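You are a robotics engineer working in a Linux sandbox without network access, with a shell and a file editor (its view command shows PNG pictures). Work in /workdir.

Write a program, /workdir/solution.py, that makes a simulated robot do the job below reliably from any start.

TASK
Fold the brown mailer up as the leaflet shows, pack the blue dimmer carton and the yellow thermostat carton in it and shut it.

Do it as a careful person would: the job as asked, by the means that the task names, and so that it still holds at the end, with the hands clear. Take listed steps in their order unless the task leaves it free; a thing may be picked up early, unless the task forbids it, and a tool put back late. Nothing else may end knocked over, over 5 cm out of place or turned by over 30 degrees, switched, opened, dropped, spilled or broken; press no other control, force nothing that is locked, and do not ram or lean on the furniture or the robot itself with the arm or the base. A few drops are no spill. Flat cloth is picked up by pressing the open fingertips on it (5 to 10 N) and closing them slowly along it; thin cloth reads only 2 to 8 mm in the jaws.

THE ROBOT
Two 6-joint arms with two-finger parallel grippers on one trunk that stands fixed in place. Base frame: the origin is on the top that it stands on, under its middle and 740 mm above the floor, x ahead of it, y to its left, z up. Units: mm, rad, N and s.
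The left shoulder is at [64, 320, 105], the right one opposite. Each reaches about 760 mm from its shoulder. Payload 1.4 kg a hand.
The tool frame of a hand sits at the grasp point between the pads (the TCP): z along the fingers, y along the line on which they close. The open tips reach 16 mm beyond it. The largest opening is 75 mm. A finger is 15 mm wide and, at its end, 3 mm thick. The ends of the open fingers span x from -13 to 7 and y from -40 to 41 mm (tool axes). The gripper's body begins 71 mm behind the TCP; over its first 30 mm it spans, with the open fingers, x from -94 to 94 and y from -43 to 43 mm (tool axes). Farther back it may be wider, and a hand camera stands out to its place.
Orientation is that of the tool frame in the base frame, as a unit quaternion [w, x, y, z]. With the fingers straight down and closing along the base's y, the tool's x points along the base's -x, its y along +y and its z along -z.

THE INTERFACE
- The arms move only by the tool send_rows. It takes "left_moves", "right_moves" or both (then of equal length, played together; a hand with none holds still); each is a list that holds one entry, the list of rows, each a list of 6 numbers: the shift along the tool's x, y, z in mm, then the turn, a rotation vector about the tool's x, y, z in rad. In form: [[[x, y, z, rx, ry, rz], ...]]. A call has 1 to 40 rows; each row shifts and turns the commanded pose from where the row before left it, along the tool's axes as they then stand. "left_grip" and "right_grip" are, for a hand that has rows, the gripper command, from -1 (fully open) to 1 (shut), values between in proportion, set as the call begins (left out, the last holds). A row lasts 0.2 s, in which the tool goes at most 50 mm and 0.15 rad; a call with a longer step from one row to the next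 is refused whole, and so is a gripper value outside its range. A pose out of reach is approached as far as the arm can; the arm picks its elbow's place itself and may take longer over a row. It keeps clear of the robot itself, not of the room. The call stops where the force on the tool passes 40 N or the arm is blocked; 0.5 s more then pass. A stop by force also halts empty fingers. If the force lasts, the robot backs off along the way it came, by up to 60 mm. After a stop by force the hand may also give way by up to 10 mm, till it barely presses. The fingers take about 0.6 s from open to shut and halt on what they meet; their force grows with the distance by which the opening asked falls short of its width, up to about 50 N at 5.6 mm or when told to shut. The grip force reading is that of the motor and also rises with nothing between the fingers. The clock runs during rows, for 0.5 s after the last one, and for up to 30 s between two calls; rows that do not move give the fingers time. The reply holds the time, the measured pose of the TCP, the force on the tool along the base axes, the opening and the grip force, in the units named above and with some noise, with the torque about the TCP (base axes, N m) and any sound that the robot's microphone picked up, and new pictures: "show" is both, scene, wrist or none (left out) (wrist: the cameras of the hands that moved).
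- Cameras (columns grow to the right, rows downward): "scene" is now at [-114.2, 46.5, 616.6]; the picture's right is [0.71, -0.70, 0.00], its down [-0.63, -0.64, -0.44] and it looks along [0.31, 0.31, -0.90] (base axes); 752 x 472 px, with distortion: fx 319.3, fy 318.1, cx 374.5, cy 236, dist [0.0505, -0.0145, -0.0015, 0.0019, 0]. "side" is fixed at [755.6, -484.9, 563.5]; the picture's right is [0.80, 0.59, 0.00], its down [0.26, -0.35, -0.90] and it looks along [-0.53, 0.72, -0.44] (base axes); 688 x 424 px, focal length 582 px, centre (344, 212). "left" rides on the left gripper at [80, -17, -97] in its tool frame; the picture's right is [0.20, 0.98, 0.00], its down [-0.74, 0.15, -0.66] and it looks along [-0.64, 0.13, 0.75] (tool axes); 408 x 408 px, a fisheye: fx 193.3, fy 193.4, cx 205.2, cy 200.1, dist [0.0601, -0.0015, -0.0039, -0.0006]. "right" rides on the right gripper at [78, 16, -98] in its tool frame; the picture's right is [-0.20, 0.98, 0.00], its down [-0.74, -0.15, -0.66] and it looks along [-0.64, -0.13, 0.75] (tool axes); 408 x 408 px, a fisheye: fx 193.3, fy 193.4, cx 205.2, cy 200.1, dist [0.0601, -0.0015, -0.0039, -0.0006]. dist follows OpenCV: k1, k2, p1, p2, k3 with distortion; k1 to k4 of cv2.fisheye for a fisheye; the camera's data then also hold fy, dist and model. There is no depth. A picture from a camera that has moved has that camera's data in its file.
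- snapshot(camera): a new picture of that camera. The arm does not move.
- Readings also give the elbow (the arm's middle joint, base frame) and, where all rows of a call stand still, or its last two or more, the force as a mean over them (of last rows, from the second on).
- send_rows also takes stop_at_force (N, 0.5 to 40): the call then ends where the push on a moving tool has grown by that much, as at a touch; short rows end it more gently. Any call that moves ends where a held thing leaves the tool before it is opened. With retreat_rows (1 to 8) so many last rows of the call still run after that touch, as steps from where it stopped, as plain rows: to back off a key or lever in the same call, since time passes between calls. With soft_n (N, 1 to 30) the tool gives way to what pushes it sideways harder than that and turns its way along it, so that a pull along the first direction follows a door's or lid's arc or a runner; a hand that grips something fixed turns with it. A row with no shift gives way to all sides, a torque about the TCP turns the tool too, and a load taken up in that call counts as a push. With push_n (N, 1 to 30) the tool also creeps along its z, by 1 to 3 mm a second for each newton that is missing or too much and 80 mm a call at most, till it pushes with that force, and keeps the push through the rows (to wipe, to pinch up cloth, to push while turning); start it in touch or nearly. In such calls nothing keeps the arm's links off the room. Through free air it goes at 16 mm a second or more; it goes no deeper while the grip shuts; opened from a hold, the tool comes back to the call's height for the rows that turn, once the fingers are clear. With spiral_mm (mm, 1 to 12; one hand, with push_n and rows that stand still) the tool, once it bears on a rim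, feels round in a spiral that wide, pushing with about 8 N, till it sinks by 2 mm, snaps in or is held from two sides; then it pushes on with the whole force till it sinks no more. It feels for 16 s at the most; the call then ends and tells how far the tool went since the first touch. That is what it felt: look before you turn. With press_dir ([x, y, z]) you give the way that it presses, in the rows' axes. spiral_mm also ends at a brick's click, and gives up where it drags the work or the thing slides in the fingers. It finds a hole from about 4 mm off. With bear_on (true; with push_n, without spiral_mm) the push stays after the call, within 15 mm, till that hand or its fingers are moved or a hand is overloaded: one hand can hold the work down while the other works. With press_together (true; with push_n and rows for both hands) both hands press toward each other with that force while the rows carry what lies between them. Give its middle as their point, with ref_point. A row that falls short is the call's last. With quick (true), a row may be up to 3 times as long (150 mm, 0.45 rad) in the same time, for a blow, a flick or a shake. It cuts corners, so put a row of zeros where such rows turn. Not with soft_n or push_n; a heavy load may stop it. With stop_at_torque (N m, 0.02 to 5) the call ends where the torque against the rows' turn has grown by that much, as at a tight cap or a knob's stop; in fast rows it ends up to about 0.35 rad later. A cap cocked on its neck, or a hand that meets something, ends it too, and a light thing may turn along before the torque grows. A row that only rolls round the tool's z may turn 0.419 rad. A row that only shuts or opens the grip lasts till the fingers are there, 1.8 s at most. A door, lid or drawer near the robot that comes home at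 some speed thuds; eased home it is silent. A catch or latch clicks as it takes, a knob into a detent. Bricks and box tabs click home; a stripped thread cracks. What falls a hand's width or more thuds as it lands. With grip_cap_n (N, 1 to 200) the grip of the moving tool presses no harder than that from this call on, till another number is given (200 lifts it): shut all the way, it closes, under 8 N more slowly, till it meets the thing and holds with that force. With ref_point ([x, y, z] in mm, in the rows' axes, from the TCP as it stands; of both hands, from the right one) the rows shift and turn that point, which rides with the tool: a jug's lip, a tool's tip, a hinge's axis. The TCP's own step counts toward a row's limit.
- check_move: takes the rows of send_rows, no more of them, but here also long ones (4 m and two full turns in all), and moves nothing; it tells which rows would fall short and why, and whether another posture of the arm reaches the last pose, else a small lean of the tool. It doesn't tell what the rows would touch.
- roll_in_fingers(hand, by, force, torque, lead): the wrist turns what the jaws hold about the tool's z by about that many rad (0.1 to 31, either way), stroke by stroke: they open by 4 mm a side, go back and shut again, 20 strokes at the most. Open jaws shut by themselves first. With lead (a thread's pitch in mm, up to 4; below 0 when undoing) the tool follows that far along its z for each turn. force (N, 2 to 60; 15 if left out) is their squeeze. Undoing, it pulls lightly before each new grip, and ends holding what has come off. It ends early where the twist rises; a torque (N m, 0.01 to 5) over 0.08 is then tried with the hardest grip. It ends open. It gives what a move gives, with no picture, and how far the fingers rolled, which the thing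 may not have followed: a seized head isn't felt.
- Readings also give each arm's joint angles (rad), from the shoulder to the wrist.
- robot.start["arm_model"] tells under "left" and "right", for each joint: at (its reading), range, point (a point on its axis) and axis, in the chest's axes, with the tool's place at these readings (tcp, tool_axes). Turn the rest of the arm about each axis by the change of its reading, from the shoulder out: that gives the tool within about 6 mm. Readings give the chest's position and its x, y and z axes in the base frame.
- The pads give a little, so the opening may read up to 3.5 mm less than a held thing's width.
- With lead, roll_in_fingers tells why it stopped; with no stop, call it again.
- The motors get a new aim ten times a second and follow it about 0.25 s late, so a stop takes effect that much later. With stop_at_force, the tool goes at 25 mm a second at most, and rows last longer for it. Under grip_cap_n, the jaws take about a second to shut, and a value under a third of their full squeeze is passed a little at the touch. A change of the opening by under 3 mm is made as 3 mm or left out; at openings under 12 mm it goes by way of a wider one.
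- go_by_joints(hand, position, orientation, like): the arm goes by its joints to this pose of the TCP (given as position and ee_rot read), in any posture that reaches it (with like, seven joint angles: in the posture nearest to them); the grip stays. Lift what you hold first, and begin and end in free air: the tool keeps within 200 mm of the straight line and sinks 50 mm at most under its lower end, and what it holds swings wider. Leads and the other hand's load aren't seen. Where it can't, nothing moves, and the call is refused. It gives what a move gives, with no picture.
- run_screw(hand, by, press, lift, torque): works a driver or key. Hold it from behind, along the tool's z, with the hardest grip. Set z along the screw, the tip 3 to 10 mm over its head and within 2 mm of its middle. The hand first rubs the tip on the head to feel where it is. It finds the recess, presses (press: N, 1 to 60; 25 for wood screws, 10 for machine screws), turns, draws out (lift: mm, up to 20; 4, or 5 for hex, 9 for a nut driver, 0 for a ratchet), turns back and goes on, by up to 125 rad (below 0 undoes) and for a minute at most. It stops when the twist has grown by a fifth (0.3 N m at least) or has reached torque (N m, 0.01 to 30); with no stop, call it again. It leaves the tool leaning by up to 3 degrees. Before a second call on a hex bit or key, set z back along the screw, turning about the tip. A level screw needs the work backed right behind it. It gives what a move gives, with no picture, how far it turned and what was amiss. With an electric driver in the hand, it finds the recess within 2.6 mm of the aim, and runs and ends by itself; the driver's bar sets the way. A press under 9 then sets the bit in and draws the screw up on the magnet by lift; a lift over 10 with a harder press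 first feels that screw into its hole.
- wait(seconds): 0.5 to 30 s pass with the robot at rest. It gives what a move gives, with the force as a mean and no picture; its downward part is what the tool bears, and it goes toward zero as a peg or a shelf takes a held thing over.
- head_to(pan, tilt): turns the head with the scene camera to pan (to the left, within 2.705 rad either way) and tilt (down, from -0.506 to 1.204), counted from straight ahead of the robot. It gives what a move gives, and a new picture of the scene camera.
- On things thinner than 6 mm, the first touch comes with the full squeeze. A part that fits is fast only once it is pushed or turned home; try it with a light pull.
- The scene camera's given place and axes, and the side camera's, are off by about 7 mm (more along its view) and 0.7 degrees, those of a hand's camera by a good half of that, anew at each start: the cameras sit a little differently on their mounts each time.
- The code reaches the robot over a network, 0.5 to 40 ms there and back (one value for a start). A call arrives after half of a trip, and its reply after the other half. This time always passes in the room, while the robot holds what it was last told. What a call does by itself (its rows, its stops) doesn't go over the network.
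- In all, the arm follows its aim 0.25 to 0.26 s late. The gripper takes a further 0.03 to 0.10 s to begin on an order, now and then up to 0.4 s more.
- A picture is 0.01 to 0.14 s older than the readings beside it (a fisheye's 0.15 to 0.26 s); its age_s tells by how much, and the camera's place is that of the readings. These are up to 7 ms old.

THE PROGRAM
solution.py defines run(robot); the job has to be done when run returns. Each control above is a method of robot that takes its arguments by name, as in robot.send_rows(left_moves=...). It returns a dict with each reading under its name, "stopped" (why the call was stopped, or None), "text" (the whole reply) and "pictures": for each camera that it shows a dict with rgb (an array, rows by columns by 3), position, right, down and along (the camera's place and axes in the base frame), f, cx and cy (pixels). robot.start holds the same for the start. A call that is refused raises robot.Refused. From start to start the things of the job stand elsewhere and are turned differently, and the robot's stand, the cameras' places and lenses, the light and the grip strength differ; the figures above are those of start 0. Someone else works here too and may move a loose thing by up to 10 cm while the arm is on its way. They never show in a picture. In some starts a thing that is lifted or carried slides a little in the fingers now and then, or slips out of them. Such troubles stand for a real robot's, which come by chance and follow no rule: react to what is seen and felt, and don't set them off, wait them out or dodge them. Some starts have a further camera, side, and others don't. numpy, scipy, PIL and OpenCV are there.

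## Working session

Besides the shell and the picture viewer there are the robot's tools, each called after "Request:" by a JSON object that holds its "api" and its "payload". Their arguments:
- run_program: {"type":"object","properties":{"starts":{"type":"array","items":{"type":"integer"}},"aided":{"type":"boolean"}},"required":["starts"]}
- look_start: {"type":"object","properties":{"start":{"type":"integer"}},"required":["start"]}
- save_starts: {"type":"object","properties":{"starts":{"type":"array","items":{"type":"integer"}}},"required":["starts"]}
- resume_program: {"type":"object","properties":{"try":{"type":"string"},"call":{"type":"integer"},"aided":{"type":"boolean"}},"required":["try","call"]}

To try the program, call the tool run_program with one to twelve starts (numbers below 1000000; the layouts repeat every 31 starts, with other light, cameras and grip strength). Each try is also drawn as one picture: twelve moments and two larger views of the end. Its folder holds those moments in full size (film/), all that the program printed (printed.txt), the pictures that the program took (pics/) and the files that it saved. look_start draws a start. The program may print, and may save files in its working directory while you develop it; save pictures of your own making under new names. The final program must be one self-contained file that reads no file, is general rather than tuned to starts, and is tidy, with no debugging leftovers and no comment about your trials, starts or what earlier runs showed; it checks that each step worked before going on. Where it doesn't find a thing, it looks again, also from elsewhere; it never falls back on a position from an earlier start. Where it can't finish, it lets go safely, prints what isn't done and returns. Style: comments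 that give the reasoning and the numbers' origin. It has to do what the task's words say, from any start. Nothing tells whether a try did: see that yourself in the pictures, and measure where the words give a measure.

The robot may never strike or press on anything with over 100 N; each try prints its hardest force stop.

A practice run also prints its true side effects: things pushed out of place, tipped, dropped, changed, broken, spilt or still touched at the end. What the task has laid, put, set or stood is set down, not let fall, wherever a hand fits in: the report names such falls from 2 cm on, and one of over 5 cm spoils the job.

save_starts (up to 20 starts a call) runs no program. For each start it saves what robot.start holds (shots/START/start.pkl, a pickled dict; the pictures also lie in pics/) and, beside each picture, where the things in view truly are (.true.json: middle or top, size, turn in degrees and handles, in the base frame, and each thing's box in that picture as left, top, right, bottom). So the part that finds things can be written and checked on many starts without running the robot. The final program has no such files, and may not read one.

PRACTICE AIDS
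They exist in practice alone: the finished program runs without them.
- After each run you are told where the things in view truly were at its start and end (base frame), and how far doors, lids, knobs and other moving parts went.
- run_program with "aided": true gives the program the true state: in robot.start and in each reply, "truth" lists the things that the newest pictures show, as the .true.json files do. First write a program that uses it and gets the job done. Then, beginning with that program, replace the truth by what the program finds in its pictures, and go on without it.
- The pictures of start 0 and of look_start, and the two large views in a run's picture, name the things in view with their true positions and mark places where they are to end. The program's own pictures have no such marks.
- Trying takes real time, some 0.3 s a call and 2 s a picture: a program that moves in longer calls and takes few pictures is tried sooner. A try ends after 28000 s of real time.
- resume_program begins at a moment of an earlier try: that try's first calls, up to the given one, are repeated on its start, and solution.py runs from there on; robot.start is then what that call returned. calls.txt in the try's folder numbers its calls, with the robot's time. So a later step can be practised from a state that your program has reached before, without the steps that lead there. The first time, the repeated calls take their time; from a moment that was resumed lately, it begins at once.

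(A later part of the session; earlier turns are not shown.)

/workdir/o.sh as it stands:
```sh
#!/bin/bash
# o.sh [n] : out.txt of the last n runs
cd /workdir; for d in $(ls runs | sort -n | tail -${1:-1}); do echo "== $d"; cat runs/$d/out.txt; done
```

```bash
cd /workdir; ls; ls src dev; wc -l src/*.py
```

```text
__pycache__
b.sh
dev
o.sh
pics
runs
shots
solution.py
src
start0
tmp
dev:
arm.py
cal0.py
cam.py
coll.py
common.py
e1.py
e2.py
fit0.py
h0.py
h1.py
harness.py
kin.py
sheet.py
x1.py
x2.py
x3.py
x3b.py
x4.py
x5.py
x6.py
x7.py
x8.py
x9.py

src:
a_geom.py
b2_model.py
b_flat.py
c_arm.py
d_cal.py
e_drag.py
f_fold.py
g_side.py
  211 src/a_geom.py
   68 src/b2_model.py
  115 src/b_flat.py
  210 src/c_arm.py
   72 src/d_cal.py
   57 src/e_drag.py
  235 src/f_fold.py
  101 src/g_side.py
 1069 total
```

Request:
{"api": "resume_program", "payload": {"try": "052_start8", "call": 223, "aided": true}}

```text
start 8: the program ran to its end; ended at 431 s after 62 calls; force stops 0; side effects: spares box left front ear is still touched; spares box left back ear is still touched; spares box right side is still touched; spares box right inner is still touched; picture: runs/053_start8/film.png
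truly, at the start (base frame, mm): brown mailer middle [219.0, 135.0, 2.0], turned 94.0 degrees; blue dimmer carton middle [252.0, 468.0, 19.0], turned 48.0 degrees; brown mailer inside top [215.0, 135.0, 3.0], turned 94.0 degrees; yellow thermostat carton middle [185.0, 528.0, 17.0], turned 48.0 degrees; order board middle [220.0, 497.0, 4.0], turned 48.0 degrees; brown mailer left inner wall middle [233.0, -59.0, 2.0], turned to 0.0 degrees (shut 90.0, open 0.0); brown mailer left wall top middle [230.0, -25.0, 2.0], turned to 0.0 degrees (shut 90.0, open 0.0); brown mailer left front ear middle [316.0, 25.0, 2.0], turned to -0.0 degrees (shut 90.0, open 0.0); brown mailer left outer wall middle [228.0, 10.0, 2.0], turned to -0.0 degrees (shut 90.0, open 0.0); brown mailer right inner wall middle [205.0, 328.0, 2.0], turned to 0.0 degrees (shut 90.0, open 0.0); brown mailer right wall top middle [207.0, 294.0, 2.0], turned to 0.0 degrees (shut 90.0, open 0.0); brown mailer left back ear middle [138.0, 12.0, 2.0], turned to 0.0 degrees (shut 90.0, open 0.0); brown mailer right back ear middle [122.0, 244.0, 2.0], turned to 0.0 degrees (shut 90.0, open 0.0); brown mailer right outer wall middle [210.0, 259.0, 2.0], turned to -0.0 degrees (shut 90.0, open 0.0)
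truly, at the end (base frame, mm): brown mailer middle [300.0, 12.0, 2.0], turned -90.0 degrees; blue dimmer carton middle [252.0, 468.0, 19.0], turned 48.0 degrees; brown mailer inside top [304.0, 12.0, 3.0], turned -90.0 degrees; yellow thermostat carton middle [185.0, 528.0, 17.0], turned 48.0 degrees; brown mailer right inner wall middle [300.0, -74.0, 36.0], turned to 106.4 degrees (shut 90.0, open 0.0); brown mailer right outer wall middle [300.0, -82.0, 33.0], turned to 89.7 degrees (shut 90.0, open 0.0); brown mailer right wall top middle [300.0, -79.0, 66.0], turned to 69.9 degrees (shut 90.0, open 0.0); brown mailer right front ear middle [266.0, -79.0, 33.0], turned to 89.5 degrees (shut 90.0, open 0.0); brown mailer left front ear middle [265.0, 99.0, 33.0], turned to 94.8 degrees (shut 90.0, open 0.0); brown mailer left back ear middle [334.0, 100.0, 33.0], turned to 94.4 degrees (shut 90.0, open 0.0); brown mailer left outer wall middle [299.0, 137.0, 2.0], turned to 0.8 degrees (shut 90.0, open 0.0); brown mailer right back ear middle [335.0, -78.0, 33.0], turned to 89.5 degrees (shut 90.0, open 0.0); brown mailer left wall top middle [299.0, 171.0, 2.0], turned to 0.2 degrees (shut 90.0, open 0.0); brown mailer front wall middle [239.0, 11.0, 33.0], turned to 87.6 degrees (shut 90.0, open 0.0); brown mailer back wall middle [361.0, 12.0, 33.0], turned to 86.5 degrees (shut 90.0, open 0.0); brown mailer right lid wing middle [366.0, -93.0, 122.0], turned to 1.7 degrees (shut 90.0, open 0.0)
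truly, parts that move: brown mailer left inner wall turns from 90 (shut) to 0 (open) degrees: 0 at the start, 0 to 0 on the way, -0 at the end; brown mailer left wall top turns from 90 (shut) to 0 (open) degrees: 0 at the start, 0 to 0.3 on the way, 0.2 at the end; brown mailer left front ear turns from 90 (shut) to 0 (open) degrees: -0 at the start, -15.3 to 157.3 on the way, 94.8 at the end; brown mailer left outer wall turns from 90 (shut) to 0 (open) degrees: -0 at the start, -0 to 3.4 on the way, 0.8 at the end; brown mailer right inner wall turns from 90 (shut) to 0 (open) degrees: 0 at the start, 0 to 106.4 on the way, 106.4 at the end; brown mailer right wall top turns from 90 (shut) to 0 (open) degrees: 0 at the start, 0 to 99.2 on the way, 69.9 at the end; brown mailer left back ear turns from 90 (shut) to 0 (open) degrees: 0 at the start, -12.5 to 145.2 on the way, 94.4 at the end; brown mailer right back ear turns from 90 (shut) to 0 (open) degrees: 0 at the start, 0 to 90 on the way, 89.5 at the end
```

```bash
cd /workdir; ./o.sh | sed 's/| M.*t0/|/' | cut -c1-200; cat src/g_side.py; cat dev/x8.py; cat dev/common.py
```

```text
== 053_start8
231 back: l [-31.5 -10.6   3.8] e[49.6 41.6 49.1] F[-0.9  0.4 19.4] w0 | bw=88 fw=67 lbe=74 lfe=80 rbe=76 riw=13 rlw=6 row=20 rwt=34
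234 front: l [-31.6 -11.6   3.8] e[49.5 41.6 49.1] F[-0.5  1.7 18.9] w0 | bw=81 fw=92 lbe=74 lfe=80 rbe=76 rfe=78 riw=13 rwt=34
STATE 237
240 follow [-98.   4.  50.] lag [-0.4  2.  -2.2]: l [-97.6   1.5  52.8] e[ 0.4 -2.5  2.8] F[-1.3  0.5  1.2] w44 | bw=81 fw=81 lbe=74 lfe=80 rfe=78 riw=13 row=10 rwt=34
242 follow [-96.   4.  20.] lag [-0.1  2.6 -2.6]: l [-96.3   3.2  20.5] e[ 0.1 -2.7  2.7] F[ 0.5 -0.   0.4] w44 | bw=81 fw=81 lbe=74 lfe=80 rfe=78 riw=13 row=10 rwt=34
243 round ears: l [-96.3   3.2  20.5] e[ 0.1 -2.7  2.7] F[ 0.5 -0.   0.4] w44 | bw=81 fw=81 lbe=74 lfe=80 rfe=78 riw=13 row=10 rwt=34
246 gripped: l [-93.7   3.5  17.8] e[-0.6 -3.1  0.4] F[-3.4 -2.4 -0.7] w16 | bw=81 fw=81 lbe=81 lfe=81 rfe=78 riw=13 row=10 rwt=34
248 drawn: l [-96.1   4.7  14.9] e[-0.1 -2.2  3.5] F[1.6 1.6 2.8] w3 | bw=81 fw=81 lbe=86 lfe=85 rfe=78 riw=13 row=10 rwt=34
250 drawn: l [-96.    4.2  13.1] e[-0.  -1.7  7.7] F[0.8 0.2 6.3] w3 | bw=82 fw=82 lbe=86 lfe=86 rfe=78 riw=13 row=10 rwt=34
252 drawn: l [-95.3   5.5   7.5] e[ 0.6 -0.5  8.1] F[0.8 0.  4.1] w3 | bw=87 fw=88 lbe=87 lfe=87 rfe=78 riw=13 row=10 rwt=34
255 held: l [-94.9   6.9   7.2] e[ 1.  -0.7 13.7] F[ 0.6 -0.6 10.4] w2 | M[296.0, -6.0] -87.0 t1 bw=87 fw=88 lbe=87 lfe=87 rfe=78 riw=13 row=10 rwt=34
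STATE 256
260 follow [140.1 -15.   30.6] lag [-0.1 -0.9  2.5]: r [141.5 -11.5  27.4] e[  9.9   1.5 -17.5] F[ 4.8 -2.2 -2.6] w0 | M[296.0, -5.0] -88.0 t2 bw=87 fw=88 lbe=90 lfe=89 low=2 rbe=76 rfe=78 riw=13 row=
262 follow [127.3 -15.   44.8] lag [-3.4 -0.6  9.1]: r [137.8 -12.9  36.6] e[ 14.1   2.3 -24. ] F[ 5.4 -0.9 -4.4] w0 | M[298.0, 0.0] -89.0 t3 bw=86 fw=87 lbe=92 lfe=92 low=3 rbe=78 rfe=79 riw=13 row=3
264 follow [110.4 -15.   53.8] lag [3.1 0.7 4.3]: r [109.1 -12.3  59.9] e[  4.2   1.  -13.4] F[ 2.9  1.8 -1.5] w0 | M[297.0, 0.0] -90.0 t2 fw=87 lbe=92 lfe=93 low=2 rbe=87 rfe=87 riw=13 row=70 rwt=34
266 follow [ 95.3 -15.   56.5] lag [5.  1.1 0.6]: r [ 99.6 -10.6  61.2] e[ 1.8  1.2 -6.5] F[0.3 4.3 0.1] w0 | M[296.0, 0.0] -90.0 t2 fw=87 lbe=92 lfe=93 low=2 rbe=88 rfe=89 riw=13 row=82 rwt=34
269 rolled 52 56: r [106.   -9.2  60.2] e[ 13.4   5.9 -13. ] F[8.3 4.6 1.7] w51 | M[297.0, 6.0] -90.0 t2 bw=86 fw=87 lbe=94 lfe=94 low=2 rbe=90 rfe=90 riw=13 rlw=5 row=90 rwt=44
272 rolled 52 52: r [84.1 -9.6 63.9] e[-2.6  5.1  0.5] F[ 3.2 -0.9  0.7] w52 | bw=86 fw=88 lbe=94 lfe=95 rbe=90 rfe=90 riw=21 rlw=2 row=90 rwt=64
275 rolled 50 42: r [70.8 -8.4 44.2] e[-6.5  3.3  0.4] F[ 3.5 -2.6 -0. ] w52 | bw=86 fw=88 lbe=94 lfe=95 rbe=90 rfe=90 riw=24 rlw=2 row=90 rwt=95
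278 rolled 36 30: r [74.5 -8.2 35.9] e[-4.1  4.1  5.7] F[ 1.8 -0.3  4.3] w36 | bw=86 fw=88 lbe=94 lfe=95 rbe=90 rfe=90 riw=39 row=90 rwt=99
281 rolled 18 26: r [84.9 -6.3 32.6] e[-19.8   7.2   6.6] F[-1.8 -0.9  3.3] w20 | bw=86 fw=88 lbe=94 lfe=95 rbe=89 rfe=89 riw=66 row=89 rwt=96
284 rolled 0 26: r [88.4 -7.4 33.8] e[-20.2   6.9   7.8] F[-2.3  0.5  5.8] w11 | bw=86 fw=88 lbe=94 lfe=95 rbe=90 rfe=90 riw=106 rlw=2 row=90 rwt=70
STATE 285
calls 285 t 431.2 cpu 1


# ------------------------------------------------------------------ the double side walls

ON_FLOOR, LEANING = vec(-25, -10, 4), (20, 0, -90, 15)          # where the holder stands while a side is made


def fold_ears(hand):
    """Sweep both ears of one side round past square, so far that they stay within reach of the outer wall."""
    def swept(end, angle, attitude):
        # Half way up and near the free end: lower, the fingertip wedges under the ear; higher, it tips the wall.
        ray, ahead = vec(cosd(angle), -end * sind(angle), 0), vec(-sind(angle), -end * cosd(angle), 0)
        return vec(90, end * 65, 35) + 44 * ray - 5 * ahead, attitude, 2.5 * ahead * (angle > -20)

    front = [swept(-1, a, (tilt, toward, -90, 0)) for a, tilt, toward in (
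        (-40, 48, 125), (0, 48, 125), (35, 50, 140), (70, 50, 165), (105, 48, 180), (130, 47, 178), (150, 47, 178))]
    hand.reach(front[0][0] + vec(15, -15, 50), front[0][1])
    hand.go(*front, step=10)
    hand.go(front[-3][:2], (vec(125, -10, 50), front[3][1]), (vec(175, 30, 60), (50, 180, -90, 0)), step=18, rest=0)
    back = [swept(1, a, attitude) for a, attitude in (
        (-40, (50, 180, -90, 0)), (0, (50, 180, -90, 0)), (35, (50, 178, -92, 0)), (70, (48, 160, -105, 0)), (105, (46, 140, -115, 0)),
        (130, (44, 125, -115, 0)), (150, (44, 118, -115, 0)))]
    hand.go((vec(175, 95, 42), back[0][1]), step=18, rest=0)
    hand.go(*back, step=10)
    hand.go(back[-3][:2], (vec(125, 5, 55), back[3][1]), (vec(180, 0, 70), (35, 180, -90, 5)), step=18)
    hand.mailer.angles.update({ear + '+-'[hand.side < 0]: 72 for ear in ('front ear', 'back ear')})


def right_walls(hand):
    """Push the front and back walls upright again: a crease sticks anywhere within 10 degrees of its rest."""
    low, ahead = (50, 180, -90, 0), (40, 130, -90, 0)
    hand.go((vec(175, 40, 110), low), (vec(165, 135, 105), low), (vec(112, 135, 105), low), step=25, rest=0)
    hand.go((vec(112, 62, 108), low), step=12)
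    hand.body.note('back')
    hand.go((vec(112, 110, 105), low), (vec(170, 110, 105), low), (vec(160, -70, 105), ahead), (vec(85, -110, 60), ahead),
            (vec(75, -100, 48), ahead), step=25, rest=0)
    hand.go((vec(75, -60, 50), ahead, vec(0, 2, 0)), step=10)
    hand.body.note('front')
    hand.go((vec(80, -95, 52), ahead), (vec(150, -100, 85), ahead), (vec(215, -70, 90), (35, 180, -90, 5)), step=25, rest=0)


def crease_side(hand):
    """Lift the side flap, take it by the inner wall and bend that up against the outer one."""
    outer, inner, upright = Crease((93.3, -12), (1, 0)), Crease((161, -12), (1, 0)), (4, 180, -90, 3)

    def gripped(lift, angle):
        return outer.at(lift, 67) + outer.ray(angle) * 31, (90 - angle, 180, -90, 8)

    hand.go((inner.at(0, 85) + 45 * UP, upright))
    prise(hand, inner, 62, upright, 52, 11, 3)
    hand.body.note('prised')
    take_edge(hand, inner, 62, gripped(0, 38)[1], 31, 'inner wall')
    for lift, angle, thrust in ((12, 55, 6), (25, 75, 15), (38, 95, 15), (48, 110, 12), (30, 112, 0), (10, 112, 0)):
        hand.go((*gripped(lift, angle), -outer.ray(lift) * thrust), step=10)
        hand.body.note(f'twisted {lift} {angle}')
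    point, attitude = gripped(22, 76)
    hand.go((point, attitude), step=12, rest=0)
    hand.go((point + vec(20, 0, 0), attitude), opening=45, rest=2)
    hand.go((point + vec(40, 0, 45), attitude))
    hand.body.note('released')


def draw_walls(holder):
    """Hold both long walls upright with one hand. They rest 10 degrees open, and then the ears' corners stand too
    high for the side wall to close over them. Both far ears fit in one grip, and stroked down they pull the walls in."""
    across = (0, None, -90, 24)
    holder.go((vec(-98, 4, 90), across), opening=44, rest=0)
    lag = holder.follow((vec(-98, 4, 50), across), (vec(-96, 4, 20), across), step=15)
    holder.body.note('round ears')
    holder.go((vec(-91, 4, 20) + lag, across), opening=0, rest=6, grip_cap_n=6)
    holder.body.note('gripped', 'left')
    for z in (14, 8, 2, -4):
        holder.go((vec(-91, 4, z) + lag, across), step=3, rest=2)
        holder.body.note('drawn')
        if getattr(holder.body.robot, 'T', {}).get('back wall', {}).get('now', 0) > 85: break
    holder.go((vec(-91, 4, z - 6) + lag, across), opening=0, rest=4, grip_cap_n=200)


def roll_side(hand):
    """Push the outer wall up; then one finger keeps it there, and the other rolls the inner wall down over the ears."""
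    outer, low = Crease((93.3, -15), (1, 0)), (50, 180, -90, 8)
    hand.go((outer.at(0, 125) + 50 * UP, low), opening=0, rest=0)
    hand.go((outer.at(0, 90) + 14 * UP, low), (outer.at(0, 76) + 9 * UP, low), (outer.at(0, 56) + 9 * UP, low), step=10, rest=0)
    lag = hand.follow(*(outer.push(a, 55, low, 4) for a in (35, 55, 75, 91)), step=10)
    for opening, x, z, tilt in ((52, 96, 56, 45), (52, 96, 52, 22), (50, 95, 42, 2), (36, 95, 30, 0), (18, 95, 26, 0), (0, 90, 26, 0)):
        hand.go((vec(x, -15, z) + lag * (opening > 40), (tilt, 180, -90, 15), vec(-3, 0, -2) * (opening > 30)), opening=opening, step=8, rest=2)
        hand.body.note(f'rolled {opening} {z}', 'side')
    hand.body.mark()


def make_side(body, mailer, side):
    holder, hand = (Hand(body, arm, mailer, side) for arm in body.arms[::side])
    holder.reach(ON_FLOOR + vec(-10, 0, 75), LEANING)
    holder.bear(ON_FLOOR, LEANING, -25 * UP)
    fold_ears(hand)
    right_walls(hand)
    body.mark()
    crease_side(hand)
    body.mark()
    roll_side(hand)
    body.mark()
def ex(r):
    b=resume(r); L,R=b.arms; b.cams=[]; real=type(r._r).__name__!='Fake'; b.who='l'
    holder,hand=Hand(b,L,b.M,1),Hand(b,R,b.M,1)
    holder.reach(ON_FLOOR+vec(-10,0,85),LEANING); holder.bear(ON_FLOOR,LEANING,-25*UP)
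    hand.go((vec(200,0,115),(45,180,-90,0))); right_walls(hand)
    holder.go((ON_FLOOR,LEANING),(ON_FLOOR+vec(-10,0,85),LEANING))
    b.mark()
    draw_walls(holder); b.note('held','side'); b.mark(); b.who='r'
    roll_side(hand)
run=main(ex)
def parks(b): return {a:(vec(230,-a.side*400,110),tool(10,-a.side*30,180)) for a in b.arms}
def park(b,*arms):
    for a in arms or b.arms: b.travel(a,parks(b)[a],75)
def survey_poses(arm,pose,count):
    mid=placed(pose,[0,30,0]); out=[]
    for dx,dy,z,tilt,turn,cam in [(50,0,100,10,0,0),(20,70,70,30,-50,40),(80,-50,80,25,70,70),(60,60,100,15,60,-10),(0,-40,60,35,-20,20),(90,10,60,20,-80,80)][:count]:
        p=vec(np.clip(mid[0],200,260)+dx,arm.side*np.clip(arm.side*mid[1]+dy,-260,80),z)
        az=np.arctan2(*(p-arm.shoulder)[1::-1])/RAD
        for extra in range(0,60,10):
            T=tool(tilt+extra/2,az+arm.side*turn*(1-extra/60),180+arm.side*cam*(1-extra/60))
            if arm.solve((p,T))[1]>.1: out.append((p,T)); break
    return out
def prepare(r,goal):
    b=r.body=Body(r); L,R=b.arms
    park(b)
    S=Survey(b); S.poses.append(r.pose())
    def scene(): return View(b.take(r.head_to(pan=0.,tilt=1.15))['pictures']['scene'])
    def rp(): P(L.offset/([RAD]*6+[1]*3),R.offset/([RAD]*6+[1]*3),S.head_shift,(S.poses[-1]-r.pose())*[1,1,1/RAD])
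    P('scene',S.add(scene()))
    for a in b.arms:
        P(a.name,S.survey(a,survey_poses(a,S.poses[-1],3))); park(b,a); rp()
    for k in range(7):
        m=r.pose(); turn=wrap(goal[2]-m[2]); d=np.linalg.norm(placed(goal,PIVOT)-placed(m,PIVOT))
        if abs(turn)<4*RAD and d<15: break
        for u in (1,.7,.5,.35,.25):
            sub=between(m,goal,u); pl=plan_stroke(b,m,sub,lambda p:p[0]<380)
            if pl: break
        stroke(b,pl); scene(); P('stroke',u,sub*[1,1,1/RAD],r.pose()*[1,1,1/RAD],[(rot_z(-m[2])@(p[0][0]-placed(m,[0,0,0]))).round() for p in pl.values()],L.offset[8].round(1),R.offset[8].round(1))
    park(b)
    v=scene(); S.poses.append(r.pose()); P('scene',S.add(v))
    for a in b.arms:
        P(a.name,S.survey(a,survey_poses(a,S.poses[-1],3))); park(b,a); rp()
    return b,S
def dump(r,b,S=None):
    st=dict(n=r.n,M=r.M,arms=[(a.offset,a.mount,a.command) for a in b.arms],head=S.head_shift if S else getattr(b,'head_shift',None),m=S.poses[-1] if S else b.m)
    pickle.dump(st,open(f'state{r.n}.pkl','wb')); P('STATE',r.n)
def restore(r):
    st=pickle.loads(STATE); s=dict(r.start); s['pictures']={h:dict(rgb=np.zeros((9,9,3),np.uint8),dist=[0]*5,f=1,cx=0,cy=0,right=[1,0,0],down=[0,1,0],along=[0,0,1],position=[0,0,0]) for h in('left','right')}
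    r.start=s; b=r.body=Body(r); r.n=st['n']; r.M=st['M']; b.head_shift=st['head']; b.m=st['m']
    for a,(o,m,c) in zip(b.arms,st['arms']): a.offset,a.mount,a.command=o,m,c
    return b

def at(m,point,tilt,toward,camera):
    return placed(m,point), rot_z(m[2])@tool(tilt,toward,camera)
def lower(pose,width):
    """pose whose lower fingertip (middle of its end) is at pose's point"""
    p,R=pose; y=R[:,1]*np.sign(R[2,1]); return p+y*(width/2+1.5)-R[:,0]*1,R
def shots(b,*cams):
    for c in cams: b.robot.snapshot(camera=c)
def pit(pose,a): return pose[0],pose[1]@rot([0,-a*RAD,0])
def _note(b,tag,*cams):
    r=b.robot; shots(b,'scene',*(cams or getattr(b,'cams',()))); r.rep(tag,*[a for a in b.arms if a.name[0] in getattr(b,'who','lr')])
Body.note=_note
if 'Rehearsal' in globals(): Rehearsal.note=lambda *a:None
def goto(b,goal,tol=8):
    r=b.robot
    for k in range(7):
        m=r.pose(); turn=wrap(goal[2]-m[2]); d=np.linalg.norm(placed(goal,PIVOT)-placed(m,PIVOT))
        if abs(turn)<3*RAD and d<tol: break
        for u in (1.15,.7,.5,.35,.25):
            sub=between(m,goal,u); pl=plan_stroke(b,m,sub,lambda p:p[0]<360)
            if pl: break
        stroke(b,pl); park(b); shots(b,'scene'); P('stroke',u,sub*[1,1,1/RAD],r.pose()*[1,1,1/RAD])
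        if not hasattr(r._r,'snapshot') or type(r._r).__name__=='Fake': break
    b.m=r.pose()

def truth_angles(r):
    out={}
    for n,v in r.T.items():
        if 'now' not in v: continue
        w=n.split(); sd={'right':'+','left':'-'}.get(w[0],''); k=' '.join(w[1:] if sd else w)
        k={'front wall':'front','back wall':'back','tuck flap':'tuck','outer wall':'outer','wall top':'top','inner wall':'inner','lid wing':'wing'}.get(k,k)
        out[k+sd]=v['now']
    return out
def see(b):
    r=b.robot; shots(b,'scene'); b.M.pose=r.pose(); b.M.angles.update(truth_angles(r)); b.m=r.pose()
def resume(r):
    b=restore(r); b.M=Mailer(b.m); b.things=[b.M]; b.cams=['side']; see(b); return b
def _mark(b):
    r=b.robot
    if type(r._r).__name__!='Fake': see(b)
    dump(r,b)
Body.mark=_mark
Rehearsal.mark=lambda *a:None
```

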